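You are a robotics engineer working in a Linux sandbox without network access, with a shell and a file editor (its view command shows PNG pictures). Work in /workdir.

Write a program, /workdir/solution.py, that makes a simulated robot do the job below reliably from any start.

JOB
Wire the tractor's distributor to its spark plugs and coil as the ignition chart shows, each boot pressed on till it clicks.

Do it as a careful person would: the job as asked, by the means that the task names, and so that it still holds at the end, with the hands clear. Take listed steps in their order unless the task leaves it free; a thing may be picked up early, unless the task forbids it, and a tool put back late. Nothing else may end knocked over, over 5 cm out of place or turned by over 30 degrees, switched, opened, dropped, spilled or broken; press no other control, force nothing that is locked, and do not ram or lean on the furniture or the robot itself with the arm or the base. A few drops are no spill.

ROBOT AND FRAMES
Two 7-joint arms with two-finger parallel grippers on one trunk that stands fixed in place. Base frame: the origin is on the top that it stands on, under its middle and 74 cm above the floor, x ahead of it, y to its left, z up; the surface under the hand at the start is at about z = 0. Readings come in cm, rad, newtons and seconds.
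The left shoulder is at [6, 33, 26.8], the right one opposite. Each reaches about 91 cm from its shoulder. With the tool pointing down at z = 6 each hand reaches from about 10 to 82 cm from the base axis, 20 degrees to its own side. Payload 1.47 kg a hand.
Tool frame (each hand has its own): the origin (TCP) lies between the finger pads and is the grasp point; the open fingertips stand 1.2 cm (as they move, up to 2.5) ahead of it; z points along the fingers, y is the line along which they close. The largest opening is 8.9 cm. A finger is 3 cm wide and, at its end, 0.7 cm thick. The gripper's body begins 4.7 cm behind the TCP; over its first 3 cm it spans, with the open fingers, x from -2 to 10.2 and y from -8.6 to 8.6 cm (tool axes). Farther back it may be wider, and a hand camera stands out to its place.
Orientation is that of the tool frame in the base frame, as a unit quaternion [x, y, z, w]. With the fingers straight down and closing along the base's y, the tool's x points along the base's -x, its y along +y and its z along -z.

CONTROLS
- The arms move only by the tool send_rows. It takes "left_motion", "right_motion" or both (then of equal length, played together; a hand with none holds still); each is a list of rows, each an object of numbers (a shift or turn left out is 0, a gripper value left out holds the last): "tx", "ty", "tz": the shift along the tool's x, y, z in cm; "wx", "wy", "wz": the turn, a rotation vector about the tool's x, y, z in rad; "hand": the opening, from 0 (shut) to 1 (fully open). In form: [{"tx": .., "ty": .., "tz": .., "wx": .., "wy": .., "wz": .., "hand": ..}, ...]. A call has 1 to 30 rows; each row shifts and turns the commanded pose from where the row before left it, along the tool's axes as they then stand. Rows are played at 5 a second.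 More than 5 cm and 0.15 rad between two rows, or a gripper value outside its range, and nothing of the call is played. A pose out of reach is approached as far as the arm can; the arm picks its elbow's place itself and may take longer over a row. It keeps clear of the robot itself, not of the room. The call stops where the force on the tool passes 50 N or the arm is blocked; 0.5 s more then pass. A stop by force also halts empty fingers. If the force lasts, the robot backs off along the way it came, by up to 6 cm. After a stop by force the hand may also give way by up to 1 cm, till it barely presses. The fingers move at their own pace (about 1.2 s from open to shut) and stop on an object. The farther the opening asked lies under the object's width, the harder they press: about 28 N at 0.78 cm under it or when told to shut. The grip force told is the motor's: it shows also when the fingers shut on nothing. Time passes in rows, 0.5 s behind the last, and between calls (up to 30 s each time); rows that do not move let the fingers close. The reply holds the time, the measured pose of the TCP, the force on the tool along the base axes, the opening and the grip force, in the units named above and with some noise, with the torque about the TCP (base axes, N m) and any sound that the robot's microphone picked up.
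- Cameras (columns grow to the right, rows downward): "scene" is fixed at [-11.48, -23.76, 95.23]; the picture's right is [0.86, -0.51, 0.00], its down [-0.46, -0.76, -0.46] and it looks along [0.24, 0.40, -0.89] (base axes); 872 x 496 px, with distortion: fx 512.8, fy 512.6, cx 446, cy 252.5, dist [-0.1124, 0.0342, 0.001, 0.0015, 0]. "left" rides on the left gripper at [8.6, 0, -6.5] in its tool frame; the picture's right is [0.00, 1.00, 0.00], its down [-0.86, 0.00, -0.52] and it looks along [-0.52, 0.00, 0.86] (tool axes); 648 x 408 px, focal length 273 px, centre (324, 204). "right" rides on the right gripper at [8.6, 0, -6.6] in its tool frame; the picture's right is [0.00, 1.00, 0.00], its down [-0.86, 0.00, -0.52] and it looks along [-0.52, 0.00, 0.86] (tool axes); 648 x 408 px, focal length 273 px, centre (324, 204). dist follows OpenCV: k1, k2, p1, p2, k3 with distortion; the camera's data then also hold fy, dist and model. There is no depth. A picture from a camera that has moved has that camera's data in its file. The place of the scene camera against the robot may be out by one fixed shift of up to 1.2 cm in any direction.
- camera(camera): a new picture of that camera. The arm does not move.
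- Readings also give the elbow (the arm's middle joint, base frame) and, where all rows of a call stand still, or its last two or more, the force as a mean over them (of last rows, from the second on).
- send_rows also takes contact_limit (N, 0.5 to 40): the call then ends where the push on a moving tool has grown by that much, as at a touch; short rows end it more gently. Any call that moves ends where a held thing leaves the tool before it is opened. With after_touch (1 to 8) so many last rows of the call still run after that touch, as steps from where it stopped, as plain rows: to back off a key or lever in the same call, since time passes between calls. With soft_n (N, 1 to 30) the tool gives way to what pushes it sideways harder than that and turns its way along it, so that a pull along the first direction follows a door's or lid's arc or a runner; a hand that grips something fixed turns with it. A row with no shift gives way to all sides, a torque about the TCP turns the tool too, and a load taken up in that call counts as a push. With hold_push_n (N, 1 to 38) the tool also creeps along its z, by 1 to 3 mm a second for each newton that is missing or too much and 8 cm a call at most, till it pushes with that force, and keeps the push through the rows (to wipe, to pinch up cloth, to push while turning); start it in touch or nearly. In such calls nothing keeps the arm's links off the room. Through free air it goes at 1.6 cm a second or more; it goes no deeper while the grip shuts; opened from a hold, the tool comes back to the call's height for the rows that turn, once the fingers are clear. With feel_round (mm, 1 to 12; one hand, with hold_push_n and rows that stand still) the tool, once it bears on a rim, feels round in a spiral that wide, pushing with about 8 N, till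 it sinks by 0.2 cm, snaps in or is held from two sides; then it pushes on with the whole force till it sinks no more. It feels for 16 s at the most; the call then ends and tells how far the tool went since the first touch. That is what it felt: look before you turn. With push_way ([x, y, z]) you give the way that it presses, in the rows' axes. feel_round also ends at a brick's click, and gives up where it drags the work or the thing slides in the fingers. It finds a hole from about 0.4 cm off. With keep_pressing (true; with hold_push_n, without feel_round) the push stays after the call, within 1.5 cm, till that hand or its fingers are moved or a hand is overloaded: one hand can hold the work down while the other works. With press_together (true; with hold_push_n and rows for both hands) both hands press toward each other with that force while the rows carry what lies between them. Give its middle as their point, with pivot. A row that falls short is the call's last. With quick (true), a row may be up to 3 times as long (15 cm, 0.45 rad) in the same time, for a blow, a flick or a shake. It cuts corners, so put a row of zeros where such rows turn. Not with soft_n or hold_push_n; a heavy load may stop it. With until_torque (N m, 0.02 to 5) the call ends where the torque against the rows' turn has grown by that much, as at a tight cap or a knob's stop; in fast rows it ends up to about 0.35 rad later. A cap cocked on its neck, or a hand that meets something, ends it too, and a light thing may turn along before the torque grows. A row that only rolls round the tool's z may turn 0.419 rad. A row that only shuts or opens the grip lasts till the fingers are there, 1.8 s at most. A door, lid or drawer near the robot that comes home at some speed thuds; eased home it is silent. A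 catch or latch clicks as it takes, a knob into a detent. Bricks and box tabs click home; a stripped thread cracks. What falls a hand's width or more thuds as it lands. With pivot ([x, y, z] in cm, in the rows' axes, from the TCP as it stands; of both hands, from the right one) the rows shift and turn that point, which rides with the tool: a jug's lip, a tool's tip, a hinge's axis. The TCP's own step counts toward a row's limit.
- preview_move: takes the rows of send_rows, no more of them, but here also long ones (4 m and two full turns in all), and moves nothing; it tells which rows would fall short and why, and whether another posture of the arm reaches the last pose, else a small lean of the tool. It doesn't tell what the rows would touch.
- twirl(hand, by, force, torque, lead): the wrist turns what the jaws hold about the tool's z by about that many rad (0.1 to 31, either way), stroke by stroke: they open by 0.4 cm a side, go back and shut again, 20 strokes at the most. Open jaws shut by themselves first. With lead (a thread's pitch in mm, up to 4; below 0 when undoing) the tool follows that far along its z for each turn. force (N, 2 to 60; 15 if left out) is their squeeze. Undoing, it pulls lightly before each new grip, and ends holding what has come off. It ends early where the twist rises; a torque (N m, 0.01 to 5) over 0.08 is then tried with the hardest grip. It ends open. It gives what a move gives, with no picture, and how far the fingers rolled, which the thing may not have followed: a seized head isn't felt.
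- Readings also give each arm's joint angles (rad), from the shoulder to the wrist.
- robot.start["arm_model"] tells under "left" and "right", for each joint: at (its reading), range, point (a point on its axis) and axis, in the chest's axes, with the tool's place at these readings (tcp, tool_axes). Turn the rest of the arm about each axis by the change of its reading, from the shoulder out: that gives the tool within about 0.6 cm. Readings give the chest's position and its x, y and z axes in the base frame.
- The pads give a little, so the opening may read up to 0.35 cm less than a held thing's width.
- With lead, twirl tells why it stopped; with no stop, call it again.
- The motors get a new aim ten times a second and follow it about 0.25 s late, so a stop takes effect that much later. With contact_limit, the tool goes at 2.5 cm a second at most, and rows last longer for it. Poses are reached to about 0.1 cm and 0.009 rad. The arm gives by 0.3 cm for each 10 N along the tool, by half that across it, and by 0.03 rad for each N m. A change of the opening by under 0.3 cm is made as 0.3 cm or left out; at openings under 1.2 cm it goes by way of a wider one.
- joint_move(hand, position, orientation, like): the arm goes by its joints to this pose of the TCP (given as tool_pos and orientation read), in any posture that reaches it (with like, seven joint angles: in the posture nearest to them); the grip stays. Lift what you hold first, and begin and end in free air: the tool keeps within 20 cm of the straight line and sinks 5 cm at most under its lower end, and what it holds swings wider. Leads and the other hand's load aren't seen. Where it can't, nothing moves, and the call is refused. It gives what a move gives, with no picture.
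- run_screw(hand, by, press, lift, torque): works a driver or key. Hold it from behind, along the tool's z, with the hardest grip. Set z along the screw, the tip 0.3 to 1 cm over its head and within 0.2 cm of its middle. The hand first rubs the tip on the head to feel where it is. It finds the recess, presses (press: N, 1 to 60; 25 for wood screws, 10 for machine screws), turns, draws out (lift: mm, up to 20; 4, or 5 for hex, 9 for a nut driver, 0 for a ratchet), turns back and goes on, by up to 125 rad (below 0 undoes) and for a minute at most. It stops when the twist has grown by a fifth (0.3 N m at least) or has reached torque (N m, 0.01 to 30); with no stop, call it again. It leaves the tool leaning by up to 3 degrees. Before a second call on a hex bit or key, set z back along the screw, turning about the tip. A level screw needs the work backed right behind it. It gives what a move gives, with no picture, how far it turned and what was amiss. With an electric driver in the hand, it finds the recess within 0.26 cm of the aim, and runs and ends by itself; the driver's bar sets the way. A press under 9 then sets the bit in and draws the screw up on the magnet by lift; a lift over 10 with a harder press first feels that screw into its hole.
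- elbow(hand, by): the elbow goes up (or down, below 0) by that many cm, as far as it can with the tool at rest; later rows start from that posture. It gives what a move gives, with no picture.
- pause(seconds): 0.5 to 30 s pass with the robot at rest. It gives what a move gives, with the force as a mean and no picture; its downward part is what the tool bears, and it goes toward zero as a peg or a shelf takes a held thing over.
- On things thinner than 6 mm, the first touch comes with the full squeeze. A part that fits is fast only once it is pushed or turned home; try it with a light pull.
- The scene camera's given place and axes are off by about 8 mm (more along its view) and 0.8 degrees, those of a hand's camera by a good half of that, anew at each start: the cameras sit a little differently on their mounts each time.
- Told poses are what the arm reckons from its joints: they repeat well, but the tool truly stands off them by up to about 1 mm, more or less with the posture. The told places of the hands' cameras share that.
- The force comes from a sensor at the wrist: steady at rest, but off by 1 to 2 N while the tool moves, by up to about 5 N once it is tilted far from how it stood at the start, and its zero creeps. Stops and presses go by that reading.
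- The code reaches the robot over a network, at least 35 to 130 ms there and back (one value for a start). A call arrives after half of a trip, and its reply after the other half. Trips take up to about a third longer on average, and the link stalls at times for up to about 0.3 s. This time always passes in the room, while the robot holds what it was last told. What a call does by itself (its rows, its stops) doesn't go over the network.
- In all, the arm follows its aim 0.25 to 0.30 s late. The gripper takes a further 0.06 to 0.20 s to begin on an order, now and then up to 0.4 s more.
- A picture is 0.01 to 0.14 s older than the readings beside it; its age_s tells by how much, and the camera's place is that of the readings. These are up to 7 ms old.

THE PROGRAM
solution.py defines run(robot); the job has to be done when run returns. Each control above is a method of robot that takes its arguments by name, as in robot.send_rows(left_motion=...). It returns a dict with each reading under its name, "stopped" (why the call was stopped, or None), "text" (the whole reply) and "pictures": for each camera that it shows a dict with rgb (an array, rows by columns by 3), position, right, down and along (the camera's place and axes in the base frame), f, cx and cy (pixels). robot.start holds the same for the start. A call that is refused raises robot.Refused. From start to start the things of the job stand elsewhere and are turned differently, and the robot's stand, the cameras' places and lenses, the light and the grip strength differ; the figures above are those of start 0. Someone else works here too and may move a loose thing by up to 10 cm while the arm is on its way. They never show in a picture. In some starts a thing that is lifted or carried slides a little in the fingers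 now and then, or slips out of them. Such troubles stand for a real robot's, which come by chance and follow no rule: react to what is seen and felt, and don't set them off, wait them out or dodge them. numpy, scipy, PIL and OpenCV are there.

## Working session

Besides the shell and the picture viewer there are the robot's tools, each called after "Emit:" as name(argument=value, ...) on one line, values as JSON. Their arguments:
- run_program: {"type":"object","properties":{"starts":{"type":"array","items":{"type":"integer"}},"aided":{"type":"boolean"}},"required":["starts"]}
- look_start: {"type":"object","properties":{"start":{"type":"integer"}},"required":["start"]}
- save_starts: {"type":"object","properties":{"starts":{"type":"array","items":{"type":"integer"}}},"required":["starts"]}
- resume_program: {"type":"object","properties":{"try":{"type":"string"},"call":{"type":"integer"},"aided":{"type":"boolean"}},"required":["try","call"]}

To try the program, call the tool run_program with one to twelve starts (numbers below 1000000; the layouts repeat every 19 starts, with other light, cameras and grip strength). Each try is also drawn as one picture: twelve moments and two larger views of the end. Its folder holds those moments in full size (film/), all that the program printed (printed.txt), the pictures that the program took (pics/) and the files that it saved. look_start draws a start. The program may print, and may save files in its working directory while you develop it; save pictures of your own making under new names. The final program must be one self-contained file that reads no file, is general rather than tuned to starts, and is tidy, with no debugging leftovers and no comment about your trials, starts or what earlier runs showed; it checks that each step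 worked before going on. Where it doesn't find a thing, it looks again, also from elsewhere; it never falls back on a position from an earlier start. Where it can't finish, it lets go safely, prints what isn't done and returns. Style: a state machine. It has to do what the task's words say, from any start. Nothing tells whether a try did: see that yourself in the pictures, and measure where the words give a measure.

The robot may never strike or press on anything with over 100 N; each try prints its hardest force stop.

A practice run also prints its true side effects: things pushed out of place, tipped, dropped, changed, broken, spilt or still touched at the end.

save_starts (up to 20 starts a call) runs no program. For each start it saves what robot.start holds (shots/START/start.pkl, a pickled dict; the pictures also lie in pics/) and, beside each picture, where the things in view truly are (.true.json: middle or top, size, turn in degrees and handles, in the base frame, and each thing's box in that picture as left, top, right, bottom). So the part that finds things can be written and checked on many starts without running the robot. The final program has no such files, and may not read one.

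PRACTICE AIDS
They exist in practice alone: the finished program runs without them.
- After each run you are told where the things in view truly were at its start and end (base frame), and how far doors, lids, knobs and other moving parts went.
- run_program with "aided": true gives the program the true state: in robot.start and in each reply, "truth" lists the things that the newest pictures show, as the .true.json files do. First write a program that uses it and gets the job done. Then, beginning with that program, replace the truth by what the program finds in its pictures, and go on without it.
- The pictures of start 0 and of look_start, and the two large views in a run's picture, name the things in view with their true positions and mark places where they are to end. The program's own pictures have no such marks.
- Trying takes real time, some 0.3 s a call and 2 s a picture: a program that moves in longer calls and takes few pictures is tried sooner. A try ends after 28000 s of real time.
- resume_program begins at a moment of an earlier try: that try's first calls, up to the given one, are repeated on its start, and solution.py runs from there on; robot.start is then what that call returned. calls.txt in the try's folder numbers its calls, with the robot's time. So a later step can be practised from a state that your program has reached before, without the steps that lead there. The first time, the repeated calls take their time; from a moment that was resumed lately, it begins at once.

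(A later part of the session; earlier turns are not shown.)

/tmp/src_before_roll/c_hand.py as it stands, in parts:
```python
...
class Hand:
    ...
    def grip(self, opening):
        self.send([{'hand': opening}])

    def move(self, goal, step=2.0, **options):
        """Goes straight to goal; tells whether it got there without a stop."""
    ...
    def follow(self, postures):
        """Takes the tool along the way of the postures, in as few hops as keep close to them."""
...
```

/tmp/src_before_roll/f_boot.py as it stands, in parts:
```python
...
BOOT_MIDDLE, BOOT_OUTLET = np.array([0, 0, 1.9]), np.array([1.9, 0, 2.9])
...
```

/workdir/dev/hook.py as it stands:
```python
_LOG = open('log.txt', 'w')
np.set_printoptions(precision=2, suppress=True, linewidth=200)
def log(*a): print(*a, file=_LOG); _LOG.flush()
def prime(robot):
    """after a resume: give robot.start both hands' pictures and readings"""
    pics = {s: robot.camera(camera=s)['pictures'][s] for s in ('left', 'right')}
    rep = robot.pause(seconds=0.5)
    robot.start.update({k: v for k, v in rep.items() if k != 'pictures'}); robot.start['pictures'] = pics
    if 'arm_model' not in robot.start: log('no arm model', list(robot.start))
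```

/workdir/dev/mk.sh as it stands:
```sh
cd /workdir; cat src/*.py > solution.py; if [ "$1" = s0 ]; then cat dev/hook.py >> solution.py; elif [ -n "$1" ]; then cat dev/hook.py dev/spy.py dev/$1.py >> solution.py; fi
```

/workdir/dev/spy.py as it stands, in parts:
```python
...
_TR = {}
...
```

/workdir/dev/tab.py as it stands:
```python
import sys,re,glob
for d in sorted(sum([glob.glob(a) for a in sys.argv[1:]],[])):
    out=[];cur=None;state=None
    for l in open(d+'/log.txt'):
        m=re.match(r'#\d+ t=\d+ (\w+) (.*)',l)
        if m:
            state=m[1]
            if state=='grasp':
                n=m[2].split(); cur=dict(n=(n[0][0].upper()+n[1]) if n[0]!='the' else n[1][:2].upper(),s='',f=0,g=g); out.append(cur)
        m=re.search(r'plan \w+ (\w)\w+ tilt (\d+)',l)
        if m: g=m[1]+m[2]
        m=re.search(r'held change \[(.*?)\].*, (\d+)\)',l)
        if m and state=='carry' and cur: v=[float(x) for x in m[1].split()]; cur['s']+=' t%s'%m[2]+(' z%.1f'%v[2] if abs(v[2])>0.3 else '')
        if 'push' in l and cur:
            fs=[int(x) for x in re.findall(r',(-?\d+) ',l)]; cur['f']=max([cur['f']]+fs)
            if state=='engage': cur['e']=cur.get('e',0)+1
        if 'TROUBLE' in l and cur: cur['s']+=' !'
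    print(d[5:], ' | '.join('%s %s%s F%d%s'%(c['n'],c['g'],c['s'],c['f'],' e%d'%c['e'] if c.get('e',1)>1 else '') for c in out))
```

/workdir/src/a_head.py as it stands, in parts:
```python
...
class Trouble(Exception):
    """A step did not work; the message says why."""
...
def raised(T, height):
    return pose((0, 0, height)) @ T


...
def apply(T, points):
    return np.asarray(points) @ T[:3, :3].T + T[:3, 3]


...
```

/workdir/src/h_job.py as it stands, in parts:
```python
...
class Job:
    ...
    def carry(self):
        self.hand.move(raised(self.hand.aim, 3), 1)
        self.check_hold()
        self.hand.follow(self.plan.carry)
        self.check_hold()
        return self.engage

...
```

Emit:
run_program(starts=[61,71,62,103,104,105,106,107,108,109,110,111], aided=true)

```text
start 61: the program ran to its end; ended at 548 s after 457 calls; force stops 0; side effects: none; picture: runs/040_start61/film.png
truly, at the start (base frame, cm): orange ignition lead middle [17.5, 59.0, 1.5]; orange lead boot middle [2.0, 59.0, 2.7], turned 0.0 degrees; orange lead boot middle [33.0, 59.0, 2.7], turned 180.0 degrees; orange ignition lead middle [17.5, 53.0, 1.5]; orange lead boot middle [2.0, 53.0, 2.7], turned 0.0 degrees; orange lead boot middle [33.0, 53.0, 2.7], turned 180.0 degrees; orange ignition lead middle [17.5, 47.0, 1.5]; orange lead boot middle [2.0, 47.0, 2.7], turned 0.0 degrees; orange lead boot middle [33.0, 47.0, 2.7], turned 180.0 degrees; orange ignition lead middle [17.5, -10.0, 1.5]; orange lead boot middle [2.0, -10.0, 2.7], turned 0.0 degrees; orange lead boot middle [33.0, -10.0, 2.7], turned -180.0 degrees; blue ignition lead middle [17.5, -16.0, 1.5]; blue lead boot middle [2.0, -16.0, 2.7], turned 0.0 degrees; blue lead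 boot middle [33.0, -16.0, 2.7], turned -180.0 degrees; ignition chart middle [53.7, 10.2, 13.3], turned -103.0 degrees
truly, at the end (base frame, cm): orange ignition lead middle [19.0, 28.2, 11.4]; orange lead boot middle [20.4, 33.9, 9.9], turned 61.0 degrees; orange lead boot middle [4.8, 22.9, 9.7], turned 30.0 degrees; orange ignition lead middle [16.2, 23.5, 10.7]; orange lead boot middle [20.4, 25.0, 9.9], turned 66.0 degrees; orange lead boot middle [4.8, 17.2, 9.7], turned -25.0 degrees; orange ignition lead middle [19.2, 26.2, 9.7]; orange lead boot middle [20.4, 16.0, 9.9], turned 68.0 degrees; orange lead boot middle [9.8, 23.1, 9.7], turned 62.0 degrees; orange ignition lead middle [21.6, 8.7, 10.8]; orange lead boot middle [20.5, 6.1, 9.9], turned -52.0 degrees; orange lead boot middle [9.7, 16.9, 9.7], turned -77.0 degrees; blue ignition lead middle [15.0, 8.4, 11.7]; blue lead boot middle [9.4, 2.7, 11.1], turned -41.0 degrees; blue lead boot middle [7.0, 19.6, 9.7], turned -89.0 degrees
All ten boots have clicked home. time 548.2 calls 457

start 71: the program ran to its end; ended at 565 s after 450 calls; force stops 0; side effects: none; picture: runs/040_start71/film.png
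truly, at the start (base frame, cm): orange ignition lead middle [17.5, 59.0, 1.5]; orange lead boot middle [2.0, 59.0, 2.7], turned 0.0 degrees; orange lead boot middle [33.0, 59.0, 2.7], turned 180.0 degrees; orange ignition lead middle [17.5, 53.0, 1.5]; orange lead boot middle [2.0, 53.0, 2.7], turned 0.0 degrees; orange lead boot middle [33.0, 53.0, 2.7], turned 180.0 degrees; orange ignition lead middle [17.5, 47.0, 1.5]; orange lead boot middle [2.0, 47.0, 2.7], turned 0.0 degrees; orange lead boot middle [33.0, 47.0, 2.7], turned 180.0 degrees; orange ignition lead middle [17.5, -10.0, 1.5]; orange lead boot middle [33.0, -10.0, 2.7], turned -180.0 degrees; blue ignition lead middle [17.5, -16.0, 1.5]; blue lead boot middle [2.0, -16.0, 2.7], turned 0.0 degrees; blue lead boot middle [33.0, -16.0, 2.7], turned -180.0 degrees; ignition chart middle [52.9, 27.6, 13.3], turned -80.0 degrees
truly, at the end (base frame, cm): orange ignition lead middle [19.0, 28.3, 11.5]; orange lead boot middle [20.4, 33.9, 9.9], turned 60.0 degrees; orange lead boot middle [4.8, 22.9, 9.7], turned 29.0 degrees; orange ignition lead middle [16.3, 23.4, 10.9]; orange lead boot middle [20.4, 24.9, 9.9], turned 64.0 degrees; orange lead boot middle [4.8, 17.2, 9.7], turned -25.0 degrees; orange ignition lead middle [19.0, 26.1, 9.6]; orange lead boot middle [20.4, 16.0, 9.9], turned 67.0 degrees; orange lead boot middle [9.8, 23.1, 9.7], turned 61.0 degrees; orange ignition lead middle [21.6, 8.8, 10.8]; orange lead boot middle [20.5, 6.1, 9.9], turned -51.0 degrees; orange lead boot middle [9.7, 16.9, 9.7], turned -76.0 degrees; blue ignition lead middle [15.2, 8.7, 11.9]; blue lead boot middle [9.4, 2.7, 11.1], turned -36.0 degrees; blue lead boot middle [7.0, 19.6, 9.7], turned -83.0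 degrees
All ten boots have clicked home. time 565.4 calls 450

start 62: the program ran to its end; ended at 577 s after 454 calls; force stops 0; side effects: none; picture: runs/040_start62/film.png
truly, at the start (base frame, cm): orange ignition lead middle [17.5, 59.0, 1.5]; orange lead boot middle [2.0, 59.0, 2.7], turned 0.0 degrees; orange lead boot middle [33.0, 59.0, 2.7], turned 180.0 degrees; orange ignition lead middle [17.5, 53.0, 1.5]; orange lead boot middle [2.0, 53.0, 2.7], turned 0.0 degrees; orange lead boot middle [33.0, 53.0, 2.7], turned 180.0 degrees; orange ignition lead middle [17.5, 47.0, 1.5]; orange lead boot middle [2.0, 47.0, 2.7], turned 0.0 degrees; orange lead boot middle [33.0, 47.0, 2.7], turned 180.0 degrees; orange ignition lead middle [17.5, -10.0, 1.5]; orange lead boot middle [2.0, -10.0, 2.7], turned 0.0 degrees; orange lead boot middle [33.0, -10.0, 2.7], turned -180.0 degrees; blue ignition lead middle [17.5, -16.0, 1.5]; blue lead boot middle [2.0, -16.0, 2.7], turned 0.0 degrees; blue lead boot middle [33.0, -16.0, 2.7], turned -180.0 degrees; ignition chart middle [39.9, 16.2, 13.3], turned -93.0 degrees
truly, at the end (base frame, cm): orange ignition lead middle [18.9, 28.4, 11.7]; orange lead boot middle [20.4, 33.9, 9.9], turned 62.0 degrees; orange lead boot middle [4.8, 22.9, 9.7], turned 30.0 degrees; orange ignition lead middle [16.2, 23.5, 9.9]; orange lead boot middle [20.4, 24.9, 9.9], turned 67.0 degrees; orange lead boot middle [4.8, 17.2, 9.7], turned -24.0 degrees; orange ignition lead middle [21.2, 24.9, 9.1]; orange lead boot middle [20.4, 16.0, 10.0], turned 66.0 degrees; orange lead boot middle [9.9, 23.1, 9.7], turned 59.0 degrees; orange ignition lead middle [22.3, 9.7, 10.2]; orange lead boot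 middle [20.5, 6.1, 9.9], turned -51.0 degrees; orange lead boot middle [9.9, 16.9, 9.7], turned -61.0 degrees; blue ignition lead middle [15.1, 8.6, 11.9]; blue lead boot middle [9.4, 2.7, 11.1], turned -38.0 degrees; blue lead boot middle [7.0, 19.6, 9.7], turned -87.0 degrees
All ten boots have clicked home. time 577.0 calls 454

start 103: the program ran to its end; ended at 574 s after 448 calls; force stops 0; side effects: none; picture: runs/040_start103/film.png
truly, at the start (base frame, cm): orange ignition lead middle [17.5, 59.0, 1.5]; orange lead boot middle [2.0, 59.0, 2.7], turned 0.0 degrees; orange lead boot middle [33.0, 59.0, 2.7], turned 180.0 degrees; orange ignition lead middle [17.5, 53.0, 1.5]; orange lead boot middle [2.0, 53.0, 2.7], turned 0.0 degrees; orange lead boot middle [33.0, 53.0, 2.7], turned 180.0 degrees; orange ignition lead middle [17.5, 47.0, 1.5]; orange lead boot middle [2.0, 47.0, 2.7], turned 0.0 degrees; orange lead boot middle [33.0, 47.0, 2.7], turned 180.0 degrees; orange ignition lead middle [17.5, -10.0, 1.5]; orange lead boot middle [2.0, -10.0, 2.7], turned 0.0 degrees; orange lead boot middle [33.0, -10.0, 2.7], turned -180.0 degrees; blue ignition lead middle [17.5, -16.0, 1.5]; blue lead boot middle [2.0, -16.0, 2.7], turned 0.0 degrees; blue lead boot middle [33.0, -16.0, 2.7], turned -180.0 degrees; ignition chart middle [49.2, 10.0, 13.3], turned -97.0 degrees
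truly, at the end (base frame, cm): orange ignition lead middle [18.9, 28.1, 11.5]; orange lead boot middle [20.4, 33.9, 9.9], turned 62.0 degrees; orange lead boot middle [4.8, 22.9, 9.7], turned 31.0 degrees; orange ignition lead middle [16.3, 23.4, 10.6]; orange lead boot middle [20.4, 24.9, 9.9], turned 65.0 degrees; orange lead boot middle [4.8, 17.2, 9.7], turned -25.0 degrees; orange ignition lead middle [18.9, 26.1, 9.7]; orange lead boot middle [20.4, 16.0, 9.9], turned 67.0 degrees; orange lead boot middle [9.8, 23.0, 9.7], turned 62.0 degrees; orange ignition lead middle [21.6, 8.7, 10.8]; orange lead boot middle [20.5, 6.1, 9.9], turned -51.0 degrees; orange lead boot middle [9.7, 16.9, 9.7], turned -77.0 degrees; blue ignition lead middle [15.0, 8.4, 11.7]; blue lead boot middle [9.4, 2.7, 11.1], turned -38.0 degrees; blue lead boot middle [7.0, 19.6, 9.7], turned -89.0 degrees
All ten boots have clicked home. time 573.5 calls 448

start 104: the program ran to its end; ended at 567 s after 442 calls; force stops 0; side effects: none; picture: runs/040_start104/film.png
truly, at the start (base frame, cm): orange ignition lead middle [17.5, 59.0, 1.5]; orange lead boot middle [2.0, 59.0, 2.7], turned 0.0 degrees; orange lead boot middle [33.0, 59.0, 2.7], turned 180.0 degrees; orange ignition lead middle [17.5, 53.0, 1.5]; orange lead boot middle [2.0, 53.0, 2.7], turned 0.0 degrees; orange lead boot middle [33.0, 53.0, 2.7], turned 180.0 degrees; orange ignition lead middle [17.5, 47.0, 1.5]; orange lead boot middle [2.0, 47.0, 2.7], turned 0.0 degrees; orange lead boot middle [33.0, 47.0, 2.7], turned 180.0 degrees; orange ignition lead middle [17.5, -10.0, 1.5]; orange lead boot middle [2.0, -10.0, 2.7], turned 0.0 degrees; orange lead boot middle [33.0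, -10.0, 2.7], turned -180.0 degrees; blue ignition lead middle [17.5, -16.0, 1.5]; blue lead boot middle [2.0, -16.0, 2.7], turned 0.0 degrees; blue lead boot middle [33.0, -16.0, 2.7], turned -180.0 degrees; ignition chart middle [52.2, 21.7, 13.3], turned -106.0 degrees
truly, at the end (base frame, cm): orange ignition lead middle [18.9, 28.2, 11.5]; orange lead boot middle [20.4, 33.9, 9.9], turned 63.0 degrees; orange lead boot middle [4.8, 22.9, 9.7], turned 31.0 degrees; orange ignition lead middle [16.2, 23.4, 10.6]; orange lead boot middle [20.4, 25.0, 9.9], turned 65.0 degrees; orange lead boot middle [4.8, 17.2, 9.7], turned -24.0 degrees; orange ignition lead middle [19.2, 26.1, 9.8]; orange lead boot middle [20.4, 16.0, 9.9], turned 67.0 degrees; orange lead boot middle [9.8, 23.0, 9.7], turned 61.0 degrees; orange ignition lead middle [21.6, 8.7, 10.8]; orange lead boot middle [20.5, 6.1, 9.9], turned -52.0 degrees; orange lead boot middle [9.7, 16.9, 9.7], turned -77.0 degrees; blue ignition lead middle [15.1, 8.6, 11.9]; blue lead boot middle [9.4, 2.7, 11.1], turned -39.0 degrees; blue lead boot middle [7.0, 19.6, 9.7], turned -89.0 degrees
All ten boots have clicked home. time 567.1 calls 442

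start 105: the program ran to its end; ended at 600 s after 455 calls; force stops 0; side effects: none; picture: runs/040_start105/film.png
truly, at the start (base frame, cm): orange ignition lead middle [17.5, 59.0, 1.5]; orange lead boot middle [2.0, 59.0, 2.7], turned 0.0 degrees; orange lead boot middle [33.0, 59.0, 2.7], turned 180.0 degrees; orange ignition lead middle [17.5, 53.0, 1.5]; orange lead boot middle [2.0, 53.0, 2.7], turned 0.0 degrees; orange lead boot middle [33.0, 53.0, 2.7], turned 180.0 degrees; orange ignition lead middle [17.5, 47.0, 1.5]; orange lead boot middle [2.0, 47.0, 2.7], turned 0.0 degrees; orange lead boot middle [33.0, 47.0, 2.7], turned 180.0 degrees; orange ignition lead middle [17.5, -10.0, 1.5]; orange lead boot middle [33.0, -10.0, 2.7], turned -180.0 degrees; blue ignition lead middle [17.5, -16.0, 1.5]; blue lead boot middle [33.0, -16.0, 2.7], turned -180.0 degrees; ignition chart middle [48.6, 27.1, 13.3], turned -85.0 degrees
truly, at the end (base frame, cm): orange ignition lead middle [19.0, 28.4, 11.6]; orange lead boot middle [20.4, 33.9, 9.9], turned 62.0 degrees; orange lead boot middle [4.8, 22.9, 9.7], turned 32.0 degrees; orange ignition lead middle [16.3, 23.3, 10.1]; orange lead boot middle [20.4, 24.9, 9.9], turned 67.0 degrees; orange lead boot middle [4.8, 17.2, 9.7], turned -25.0 degrees; orange ignition lead middle [21.3, 25.1, 9.1]; orange lead boot middle [20.4, 16.0, 9.9], turned 67.0 degrees; orange lead boot middle [9.9, 23.0, 9.7], turned 60.0 degrees; orange ignition lead middle [21.7, 8.8, 10.7]; orange lead boot middle [20.5, 6.1, 9.9], turned -51.0 degrees; orange lead boot middle [9.7, 16.8, 9.7], turned -75.0 degrees; blue ignition lead middle [15.1, 8.5, 11.8]; blue lead boot middle [9.4, 2.7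, 11.1], turned -38.0 degrees; blue lead boot middle [7.0, 19.6, 9.7], turned -87.0 degrees
All ten boots have clicked home. time 599.6 calls 455

start 106: the program ran to its end; ended at 580 s after 450 calls; force stops 0; side effects: none; picture: runs/040_start106/film.png
truly, at the start (base frame, cm): orange ignition lead middle [17.5, 59.0, 1.5]; orange lead boot middle [2.0, 59.0, 2.7], turned 0.0 degrees; orange lead boot middle [33.0, 59.0, 2.7], turned 180.0 degrees; orange ignition lead middle [17.5, 53.0, 1.5]; orange lead boot middle [2.0, 53.0, 2.7], turned 0.0 degrees; orange lead boot middle [33.0, 53.0, 2.7], turned 180.0 degrees; orange ignition lead middle [17.5, 47.0, 1.5]; orange lead boot middle [2.0, 47.0, 2.7], turned 0.0 degrees; orange lead boot middle [33.0, 47.0, 2.7], turned 180.0 degrees; orange ignition lead middle [17.5, -10.0, 1.5]; blue ignition lead middle [17.5, -16.0, 1.5]; blue lead boot middle [2.0, -16.0, 2.7], turned 0.0 degrees; blue lead boot middle [33.0, -16.0, 2.7], turned -180.0 degrees; ignition chart middle [52.0, 21.7, 13.3], turned -81.0 degrees
truly, at the end (base frame, cm): orange ignition lead middle [19.0, 28.4, 11.6]; orange lead boot middle [20.4, 33.9, 9.9], turned 62.0 degrees; orange lead boot middle [4.8, 22.9, 9.7], turned 30.0 degrees; orange ignition lead middle [16.2, 23.4, 10.7]; orange lead boot middle [20.4, 25.0, 9.9], turned 66.0 degrees; orange lead boot middle [4.8, 17.2, 9.7], turned -26.0 degrees; orange ignition lead middle [19.1, 26.1, 9.8]; orange lead boot middle [20.4, 16.0, 9.9], turned 68.0 degrees; orange lead boot middle [9.8, 23.1, 9.7], turned 62.0 degrees; orange ignition lead middle [21.6, 8.6, 10.8]; orange lead boot middle [20.5, 6.1, 9.9], turned -51.0 degrees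; orange lead boot middle [9.7, 16.9, 9.7], turned -78.0 degrees; blue ignition lead middle [15.0, 8.5, 11.8]; blue lead boot middle [9.4, 2.7, 11.1], turned -38.0 degrees; blue lead boot middle [7.0, 19.5, 9.7], turned -89.0 degrees
All ten boots have clicked home. time 579.8 calls 450

start 107: the program ran to its end; ended at 575 s after 440 calls; force stops 0; side effects: none; picture: runs/040_start107/film.png
truly, at the start (base frame, cm): orange ignition lead middle [17.5, 59.0, 1.5]; orange lead boot middle [2.0, 59.0, 2.7], turned 0.0 degrees; orange lead boot middle [33.0, 59.0, 2.7], turned 180.0 degrees; orange ignition lead middle [17.5, 53.0, 1.5]; orange lead boot middle [2.0, 53.0, 2.7], turned 0.0 degrees; orange lead boot middle [33.0, 53.0, 2.7], turned 180.0 degrees; orange ignition lead middle [17.5, 47.0, 1.5]; orange lead boot middle [2.0, 47.0, 2.7], turned 0.0 degrees; orange lead boot middle [33.0, 47.0, 2.7], turned 180.0 degrees; orange ignition lead middle [17.5, -10.0, 1.5]; orange lead boot middle [2.0, -10.0, 2.7], turned 0.0 degrees; orange lead boot middle [33.0, -10.0, 2.7], turned -180.0 degrees; blue ignition lead middle [17.5, -16.0, 1.5]; blue lead boot middle [2.0, -16.0, 2.7], turned 0.0 degrees; blue lead boot middle [33.0, -16.0, 2.7], turned -180.0 degrees; ignition chart middle [42.3, 20.2, 13.3], turned -93.0 degrees
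truly, at the end (base frame, cm): orange ignition lead middle [18.9, 28.3, 11.7]; orange lead boot middle [20.4, 33.9, 9.9], turned 62.0 degrees; orange lead boot middle [4.8, 22.9, 9.7], turned 29.0 degrees; orange ignition lead middle [16.3, 23.3, 10.1]; orange lead boot middle [20.4, 24.9, 9.9], turned 66.0 degrees; orange lead boot middle [4.8, 17.2, 9.7], turned -26.0 degrees; orange ignition lead middle [21.4, 25.0, 9.2]; orange lead boot middle [20.4, 16.0, 9.9], turned 67.0 degrees; orange lead boot middle [9.9, 23.0, 9.7], turned 59.0 degrees; orange ignition lead middle [21.8, 9.0, 10.7]; orange lead boot middle [20.5, 6.1, 9.9], turned -50.0 degrees; orange lead boot middle [9.7, 16.9, 9.7], turned -74.0 degrees; blue ignition lead middle [15.0, 8.5, 11.7]; blue lead boot middle [9.4, 2.7, 11.1], turned -40.0 degrees; blue lead boot middle [7.0, 19.6, 9.7], turned -89.0 degrees
All ten boots have clicked home. time 575.0 calls 440

start 108: the program ran to its end; ended at 597 s after 456 calls; force stops 0; side effects: none; picture: runs/040_start108/film.png
truly, at the start (base frame, cm): orange ignition lead middle [17.5, 59.0, 1.5]; orange lead boot middle [2.0, 59.0, 2.7], turned 0.0 degrees; orange lead boot middle [33.0, 59.0, 2.7], turned 180.0 degrees; orange ignition lead middle [17.5, 53.0, 1.5]; orange lead boot middle [2.0, 53.0, 2.7], turned 0.0 degrees; orange lead boot middle [33.0, 53.0, 2.7], turned 180.0 degrees; orange ignition lead middle [17.5, 47.0, 1.5]; orange lead boot middle [2.0, 47.0, 2.7], turned 0.0 degrees; orange lead boot middle [33.0, 47.0, 2.7], turned 180.0 degrees; orange ignition lead middle [17.5, -10.0, 1.5]; orange lead boot middle [2.0, -10.0, 2.7], turned 0.0 degrees; orange lead boot middle [33.0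, -10.0, 2.7], turned -180.0 degrees; blue ignition lead middle [17.5, -16.0, 1.5]; blue lead boot middle [2.0, -16.0, 2.7], turned 0.0 degrees; blue lead boot middle [33.0, -16.0, 2.7], turned -180.0 degrees; ignition chart middle [47.5, 19.7, 13.3], turned -89.0 degrees
truly, at the end (base frame, cm): orange ignition lead middle [18.9, 28.2, 11.6]; orange lead boot middle [20.4, 33.9, 9.9], turned 62.0 degrees; orange lead boot middle [4.8, 22.8, 9.7], turned 29.0 degrees; orange ignition lead middle [16.3, 23.5, 10.6]; orange lead boot middle [20.4, 24.9, 9.9], turned 66.0 degrees; orange lead boot middle [4.8, 17.2, 9.7], turned -24.0 degrees; orange ignition lead middle [21.3, 25.1, 9.1]; orange lead boot middle [20.4, 16.0, 9.9], turned 67.0 degrees; orange lead boot middle [9.9, 23.0, 9.7], turned 59.0 degrees; orange ignition lead middle [21.6, 8.7, 10.8]; orange lead boot middle [20.5, 6.1, 9.9], turned -51.0 degrees; orange lead boot middle [9.7, 16.9, 9.7], turned -76.0 degrees; blue ignition lead middle [15.0, 8.5, 11.8]; blue lead boot middle [9.4, 2.7, 11.1], turned -38.0 degrees; blue lead boot middle [7.0, 19.6, 9.7], turned -89.0 degrees
All ten boots have clicked home. time 597.3 calls 456

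start 109: the program ran to its end; ended at 569 s after 450 calls; force stops 0; side effects: none; picture: runs/040_start109/film.png
truly, at the start (base frame, cm): orange ignition lead middle [17.5, 59.0, 1.5]; orange lead boot middle [2.0, 59.0, 2.7], turned 0.0 degrees; orange lead boot middle [33.0, 59.0, 2.7], turned 180.0 degrees; orange ignition lead middle [17.5, 53.0, 1.5]; orange lead boot middle [2.0, 53.0, 2.7], turned 0.0 degrees; orange lead boot middle [33.0, 53.0, 2.7], turned 180.0 degrees; orange ignition lead middle [17.5, 47.0, 1.5]; orange lead boot middle [2.0, 47.0, 2.7], turned 0.0 degrees; orange lead boot middle [33.0, 47.0, 2.7], turned 180.0 degrees; orange ignition lead middle [17.5, -10.0, 1.5]; orange lead boot middle [33.0, -10.0, 2.7], turned -180.0 degrees; blue ignition lead middle [17.5, -16.0, 1.5]; blue lead boot middle [33.0, -16.0, 2.7], turned -180.0 degrees; ignition chart middle [52.9, 27.6, 13.3], turned -80.0 degrees
truly, at the end (base frame, cm): orange ignition lead middle [18.9, 28.3, 11.6]; orange lead boot middle [20.4, 33.9, 9.9], turned 61.0 degrees; orange lead boot middle [4.8, 22.9, 9.7], turned 30.0 degrees; orange ignition lead middle [16.2, 23.5, 10.7]; orange lead boot middle [20.4, 24.9, 9.9], turned 66.0 degrees; orange lead boot middle [4.8, 17.2, 9.7], turned -24.0 degrees; orange ignition lead middle [18.6, 26.0, 9.4]; orange lead boot middle [20.4, 16.0, 9.9], turned 68.0 degrees; orange lead boot middle [9.8, 23.0, 9.7], turned 60.0 degrees; orange ignition lead middle [21.7, 8.8, 10.7]; orange lead boot middle [20.5, 6.1, 9.9], turned -52.0 degrees; orange lead boot middle [9.7, 16.9, 9.7], turned -75.0 degrees; blue ignition lead middle [15.2, 8.6, 11.9]; blue lead boot middle [9.4, 2.7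, 11.1], turned -36.0 degrees; blue lead boot middle [7.0, 19.5, 9.7], turned -84.0 degrees
All ten boots have clicked home. time 568.9 calls 450

start 110: the program ran to its end; ended at 553 s after 448 calls; force stops 0; side effects: none; picture: runs/040_start110/film.png
truly, at the start (base frame, cm): orange ignition lead middle [17.5, 59.0, 1.5]; orange lead boot middle [2.0, 59.0, 2.7], turned 0.0 degrees; orange lead boot middle [33.0, 59.0, 2.7], turned 180.0 degrees; orange ignition lead middle [17.5, 53.0, 1.5]; orange lead boot middle [2.0, 53.0, 2.7], turned 0.0 degrees; orange lead boot middle [33.0, 53.0, 2.7], turned 180.0 degrees; orange ignition lead middle [17.5, 47.0, 1.5]; orange lead boot middle [2.0, 47.0, 2.7], turned 0.0 degrees; orange lead boot middle [33.0, 47.0, 2.7], turned 180.0 degrees; orange ignition lead middle [17.5, -10.0, 1.5]; orange lead boot middle [2.0, -10.0, 2.7], turned 0.0 degrees; orange lead boot middle [33.0, -10.0, 2.7], turned -180.0 degrees; blue ignition lead middle [17.5, -16.0, 1.5]; blue lead boot middle [2.0, -16.0, 2.7], turned 0.0 degrees; blue lead boot middle [33.0, -16.0, 2.7], turned -180.0 degrees; ignition chart middle [52.5, 26.0, 13.3], turned -101.0 degrees
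truly, at the end (base frame, cm): orange ignition lead middle [18.9, 28.2, 11.5]; orange lead boot middle [20.4, 33.9, 9.9], turned 62.0 degrees; orange lead boot middle [4.8, 22.9, 9.7], turned 31.0 degrees; orange ignition lead middle [16.2, 23.4, 10.7]; orange lead boot middle [20.4, 24.9, 10.0], turned 66.0 degrees; orange lead boot middle [4.8, 17.2, 9.7], turned -26.0 degrees; orange ignition lead middle [19.0, 26.0, 9.7]; orange lead boot middle [20.4, 16.0, 9.9], turned 67.0 degrees; orange lead boot middle [9.9, 23.0, 9.7], turned 59.0 degrees; orange ignition lead middle [21.6, 8.7, 10.8]; orange lead boot middle [20.5, 6.1, 9.9], turned -51.0 degrees; orange lead boot middle [9.7, 16.9, 9.7], turned -77.0 degrees; blue ignition lead middle [15.0, 8.4, 11.7]; blue lead boot middle [9.4, 2.7, 11.1], turned -39.0 degrees; blue lead boot middle [7.0, 19.6, 9.7], turned -89.0 degrees
All ten boots have clicked home. time 553.1 calls 448

start 111: the program ran to its end; ended at 643 s after 489 calls; force stops 0; side effects: none; picture: runs/040_start111/film.png
truly, at the start (base frame, cm): orange ignition lead middle [17.5, 59.0, 1.5]; orange lead boot middle [2.0, 59.0, 2.7], turned 0.0 degrees; orange lead boot middle [33.0, 59.0, 2.7], turned 180.0 degrees; orange ignition lead middle [17.5, 53.0, 1.5]; orange lead boot middle [2.0, 53.0, 2.7], turned 0.0 degrees; orange lead boot middle [33.0, 53.0, 2.7], turned 180.0 degrees; orange ignition lead middle [17.5, 47.0, 1.5]; orange lead boot middle [2.0, 47.0, 2.7], turned 0.0 degrees; orange lead boot middle [33.0, 47.0, 2.7], turned 180.0 degrees; orange ignition lead middle [17.5, -10.0, 1.5]; orange lead boot middle [2.0, -10.0, 2.7], turned 0.0 degrees; orange lead boot middle [33.0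, -10.0, 2.7], turned -180.0 degrees; blue ignition lead middle [17.5, -16.0, 1.5]; blue lead boot middle [2.0, -16.0, 2.7], turned 0.0 degrees; blue lead boot middle [33.0, -16.0, 2.7], turned -180.0 degrees; ignition chart middle [52.1, 25.0, 13.3], turned -103.0 degrees
truly, at the end (base frame, cm): orange ignition lead middle [18.8, 28.2, 11.5]; orange lead boot middle [20.4, 34.0, 9.9], turned 63.0 degrees; orange lead boot middle [4.8, 22.8, 9.7], turned 31.0 degrees; orange ignition lead middle [16.3, 23.4, 10.6]; orange lead boot middle [20.4, 24.9, 9.9], turned 65.0 degrees; orange lead boot middle [4.8, 17.2, 9.7], turned -22.0 degrees; orange ignition lead middle [19.2, 26.1, 9.8]; orange lead boot middle [20.4, 16.0, 9.9], turned 67.0 degrees; orange lead boot middle [9.8, 23.1, 9.7], turned 61.0 degrees; orange ignition lead middle [21.8, 8.9, 10.7]; orange lead boot middle [20.5, 6.1, 9.9], turned -51.0 degrees; orange lead boot middle [9.8, 16.9, 9.7], turned -74.0 degrees; blue ignition lead middle [15.1, 8.5, 11.8]; blue lead boot middle [9.4, 2.7, 11.1], turned -38.0 degrees; blue lead boot middle [7.0, 19.6, 9.7], turned -84.0 degrees
carry tower 1 the boot has slipped out
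All ten boots have clicked home. time 643.3 calls 489
```

```bash
cd /workdir && python3 dev/tab.py 'runs/040*'; sed -n '/prepare tower 1/,/locate the coil/p' runs/040_start111/log.txt | cut -c1-250
```

```text
040_start103 P4 t0 t1 t1 F15 | T4 t15 t13 t0 F24 | P3 a0 t0 t1 F26 | T3 a25 t5 t1 F25 | P2 a0 t0 t1 F24 | T2 a0 t11 t1 F26 | P1 a0 t0 t1 F26 | T1 a25 t13 t0 F25 | CO t15 t1 t1 F26 | CE t25 t12 t1 F22
040_start104 P4 t0 t0 t1 F15 | T4 t15 t13 t0 F27 | P3 a0 t0 t0 F18 | T3 a25 t10 t1 F24 | P2 a0 t0 t0 F19 | T2 a0 t12 t1 F23 | P1 a0 t1 t1 F26 | T1 a25 t13 t1 F22 | CO t15 t1 t1 F19 | CE t25 t13 t1 F23
040_start105 P4 a0 t0 t2 F26 | T4 t15 t11 t2 F22 | P3 a0 t1 t1 F21 | T3 a15 t4 t1 F26 | P2 a0 t1 t9 F39 | T2 t15 t11 t0 F25 | P1 a0 t0 t1 F23 | T1 a25 t14 t0 F26 | CO t15 t1 t0 F17 | CE t25 t13 t4 F28
040_start106 P4 a0 t1 t2 F15 | T4 t15 t13 t1 F23 | P3 a0 t1 t1 F19 | T3 a25 t4 t1 F25 | P2 a0 t0 t1 F25 | T2 a0 t11 t1 F25 | P1 a0 t1 t1 F25 | T1 a25 t9 t4 F23 | CO t0 t1 t0 F23 | CE t25 t13 t1 F26
040_start107 P4 t0 t1 t0 F14 | T4 t15 t12 t1 F27 | P3 a0 t0 t0 F26 | T3 a15 t3 t1 F26 | P2 a0 t1 t1 F18 | T2 t15 t12 t1 F26 | P1 a0 t0 t0 F16 | T1 a25 t12 t1 F27 | CO t15 t0 t0 F21 | CE t25 t13 t1 F28
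040_start108 P4 a0 t2 t1 F16 | T4 t15 t14 t0 F23 | P3 a0 t0 t1 F27 | T3 a15 t6 t1 F23 | P2 a0 t1 t1 F20 | T2 a0 t12 t1 F24 | P1 a0 t0 t1 F26 | T1 a25 t12 t1 F27 | CO t15 t1 t0 F20 | CE t25 t12 t2 F29
040_start109 P4 a0 t1 t1 F26 | T4 t15 t12 t2 F28 | P3 a0 t3 t7 F37 | T3 a25 t3 t1 F22 | P2 a0 t1 t0 F20 | T2 a0 t11 t1 F26 | P1 a0 t0 t0 F27 | T1 a25 t12 t1 F24 | CO t0 t0 t1 F22 | CE t25 t11 t3 F21
040_start110 P4 a0 t1 t1 F21 | T4 t15 t13 t1 F25 | P3 a0 t0 t1 F26 | T3 a25 t7 t0 F26 | P2 a0 t0 t1 F20 | T2 a0 t12 t1 F26 | P1 a0 t0 t1 F23 | T1 a25 t12 t1 F28 | CO t15 t1 t1 F24 | CE t25 t12 t3 F27
040_start111 P4 a0 t1 t1 F28 | T4 t15 t15 t0 F26 | P3 a0 t0 t1 F19 | T3 a25 t4 t1 F27 | P2 a0 t1 t5 F27 | T2 a0 t11 t0 F25 | P1 a0 t12 t12 z-0.5 F36 | T1 a25 ! F0 | T1 a25 t17 t4 F25 | CO t0 t1 t1 F21 | CE t25 t12 t4 F21
040_start61 P4 a0 t0 t2 F23 | T4 t15 t14 t1 F25 | P3 a0 t11 t11 F20 | T3 a25 t9 t4 F23 | P2 a0 t1 t1 F25 | T2 a0 t11 t1 F30 | P1 a0 t1 t4 F18 | T1 a25 t10 t2 F24 | CO t15 t1 t1 F27 | CE t25 t15 t2 F22
040_start62 P4 a0 t1 t1 F26 | T4 t25 t13 t1 F21 | P3 a0 t1 t3 F14 | T3 a15 t4 t6 F31 | P2 a0 t0 t1 F18 | T2 t15 t12 t2 F26 | P1 a0 t0 t0 F24 | T1 a25 t12 t1 F22 | CO t0 t0 t0 F18 | CE t25 t14 t0 F23
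040_start71 P4 a0 t0 t1 F19 | T4 t15 t13 t0 F25 | P3 a0 t1 t6 F25 | T3 a25 t7 t1 F25 | P2 a0 t1 t1 F15 | T2 a0 t10 t1 F26 | P1 a0 t0 t2 F17 | T1 a25 t8 F23 | CO t0 t0 t1 F16 | CE t25 t13 t3 F17
#326 t=422 prepare tower 1
     plan left away tilt 25 lean 0 outlet 30 psi -130..-330 mid [28. 28. 19.]
#326 t=422 grasp tower 1
     find_boot 3 ('[33.62 58.95  1.  ] yaw -129 lean [-5. 10.]', array([33.14, 58.9 ,  2.91]), 'true', ([33.1, 58.9, 2.8], -129.0, 11))
#334 t=435 carry tower 1
   #335 send_rows stopped in row 3 (left hand): the held thing left the tool; the commanded pose is now the  heard None
   TROUBLE the boot has slipped out
#335 t=436 put_back tower 1
#336 t=437 withdraw tower 1
#340 t=445 choose tower 1
#340 t=445 search tower 1
     trace 4 n 24 from [20.21 33.53  9.9 ] to [35.19 58.82  3.57] true ([36.0, 60.0, 2.1], -124.0, 18)
     trace 6 n 24 from [20.21 33.53  9.9 ] to [35.07 58.73  3.5 ] true ([36.0, 60.0, 2.1], -124.0, 18)
#353 t=460 locate tower 1
     find_boot 4 ('[36.41 59.95  0.23] yaw -125 lean [-5. 16.]', array([35.97, 60.09,  2.14]), 'true', ([36.0, 60.0, 2.1], -124.0, 18))
#358 t=466 prepare tower 1
     plan left away tilt 25 lean 0 outlet 30 psi -123..-330 mid [29. 28. 19.]
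#358 t=466 grasp tower 1
     find_boot 5 ('[36.44 59.94  0.25] yaw -125 lean [-5. 16.]', array([35.99, 60.08,  2.15]), 'true', ([36.0, 60.0, 2.1], -124.0, 18))
#366 t=479 carry tower 1
     held change [0.13 0.   0.09] centre [36.13 60.03  5.19] true ([36.0, 60.0, 5.1], -123.0, 17)
     held change [0.04 0.   0.18] centre [ 4.87 22.91 14.91] true ([4.8, 22.9, 14.9], 31.0, 4)
#376 t=490 engage tower 1
   #378 send_rows touch heard None
     push False 1.31:-1,-1,-2 w 1.76
#378 t=494 press tower 1
     push False 1.31:-1,-1,-2 1.32:-1,-0,5 1.22:-0,0,8 0.91:-0,0,7 0.77:0,1,11 0.71:2,3,15 w 1.76
   #387 send_rows  heard snap
     push True 0.71:0,1,13 0.63:2,3,20 0.52:1,4,25 0.22:-0,2,21 w 1.76
#387 t=502 release tower 1
#390 t=506 choose tower 1
#390 t=506 locate the coil
```

```bash
cd /workdir && cat dev/s5.py dev/rec.py
```

```text
def before(job, state):
    """lets go of some boots on their way, once each"""
    rng, t, h = _TR['rng'], job.task, job.hand
    if state == job.carry and not hasattr(t, 'tested'):
        t.tested = True
        if rng.uniform() < (0.55 if t.mate.done else 0.25):
            frac = rng.uniform(0, 1) ** 1.5; k = round(frac * (len(job.plan.carry) - 1))
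            h.move(raised(h.aim, 3), 1); h.follow(job.plan.carry[:k + 1]); at = apply(h.tool @ job.held, BOOT_MIDDLE)
            h.grip(0.3); h.robot.pause(seconds=1)
            log('DROP', t.terminal.name, 'frac %.2f' % (k / (len(job.plan.carry) - 1)), 'at', at)
            raise Trouble('dropped')
    return state
"""recovery table"""
import sys,re,glob
for d in sorted(sum([glob.glob(a) for a in sys.argv[1:]],[])):
    print(d); line=None; ok=[]
    for l in open(d+'/log.txt'):
        m=re.match(r'#(\d+) t=\d+ (\w+) (.*)',l)
        if m:
            st,nm,n=m[2],m[3],m[1]
            if line and st in('search','pinch','tow','put_back','inspect'): line+=' '+st.upper()[:4]+'#'+n
            if line and st=='release': print(line+' OK'); line=None
        if l.startswith('DROP'):
            if line: print(line)
            line=' '+re.sub(r'\s+',' ',l[5:].strip())
        if 'TROUBLE' in l and 'dropped' not in l:
            line=(line or ' '+nm)+' !'+st+':'+l[11:].strip()[:34]
        if line:
            m=re.search(r'trace \d+ n (\d+) .* to (\[.*?\]) true \((\[.*?\]), (\S+), (\d+)',l)
            if m and st=='search': last=m; 
            if m and st=='search': line+=' n'+m[1]
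            m=re.search(r'find_boot (\d+) (None|.*true.*)',l)
            if m and st=='locate': line+=' [true %s y%s t%s]'%(last[3][1:-1].replace(' ',''),last[4],last[5])*('true' not in line[-60:]) +(' f-' if m[2]=='None' else ' f+')
            m=re.search(r'plan (\w)\w+ (\w)\w+ tilt (\d+) lean (\S+)',l)
            if m: line+=' %s:%s%s'%(m[1].upper(),m[2],m[3])
    if line: print(line)
```

```bash
cd /workdir && cat > dev/s7.py <<'E'
def before(job, state):
    """lets go of some boots early on their way, once each"""
    rng, t, h = _TR['rng'], job.task, job.hand
    if state == job.carry and not hasattr(t, 'tested'):
        t.tested = True
        if rng.uniform() < 0.5:
            k = int(rng.integers(-1, 3))
            h.move(raised(h.aim, 3), 1)
            if k >= 0: h.follow(job.plan.carry[:k + 1])
            at = apply(h.tool @ job.held, BOOT_MIDDLE)
            h.grip(0.3); h.robot.pause(seconds=1)
            log('DROP', t.terminal.name, 'k %d' % k, 'at', at)
            raise Trouble('dropped')
    return state
E
sh dev/mk.sh s7; python3 -c "import solution"; rm -f log.txt
```

```text
(no output)
```

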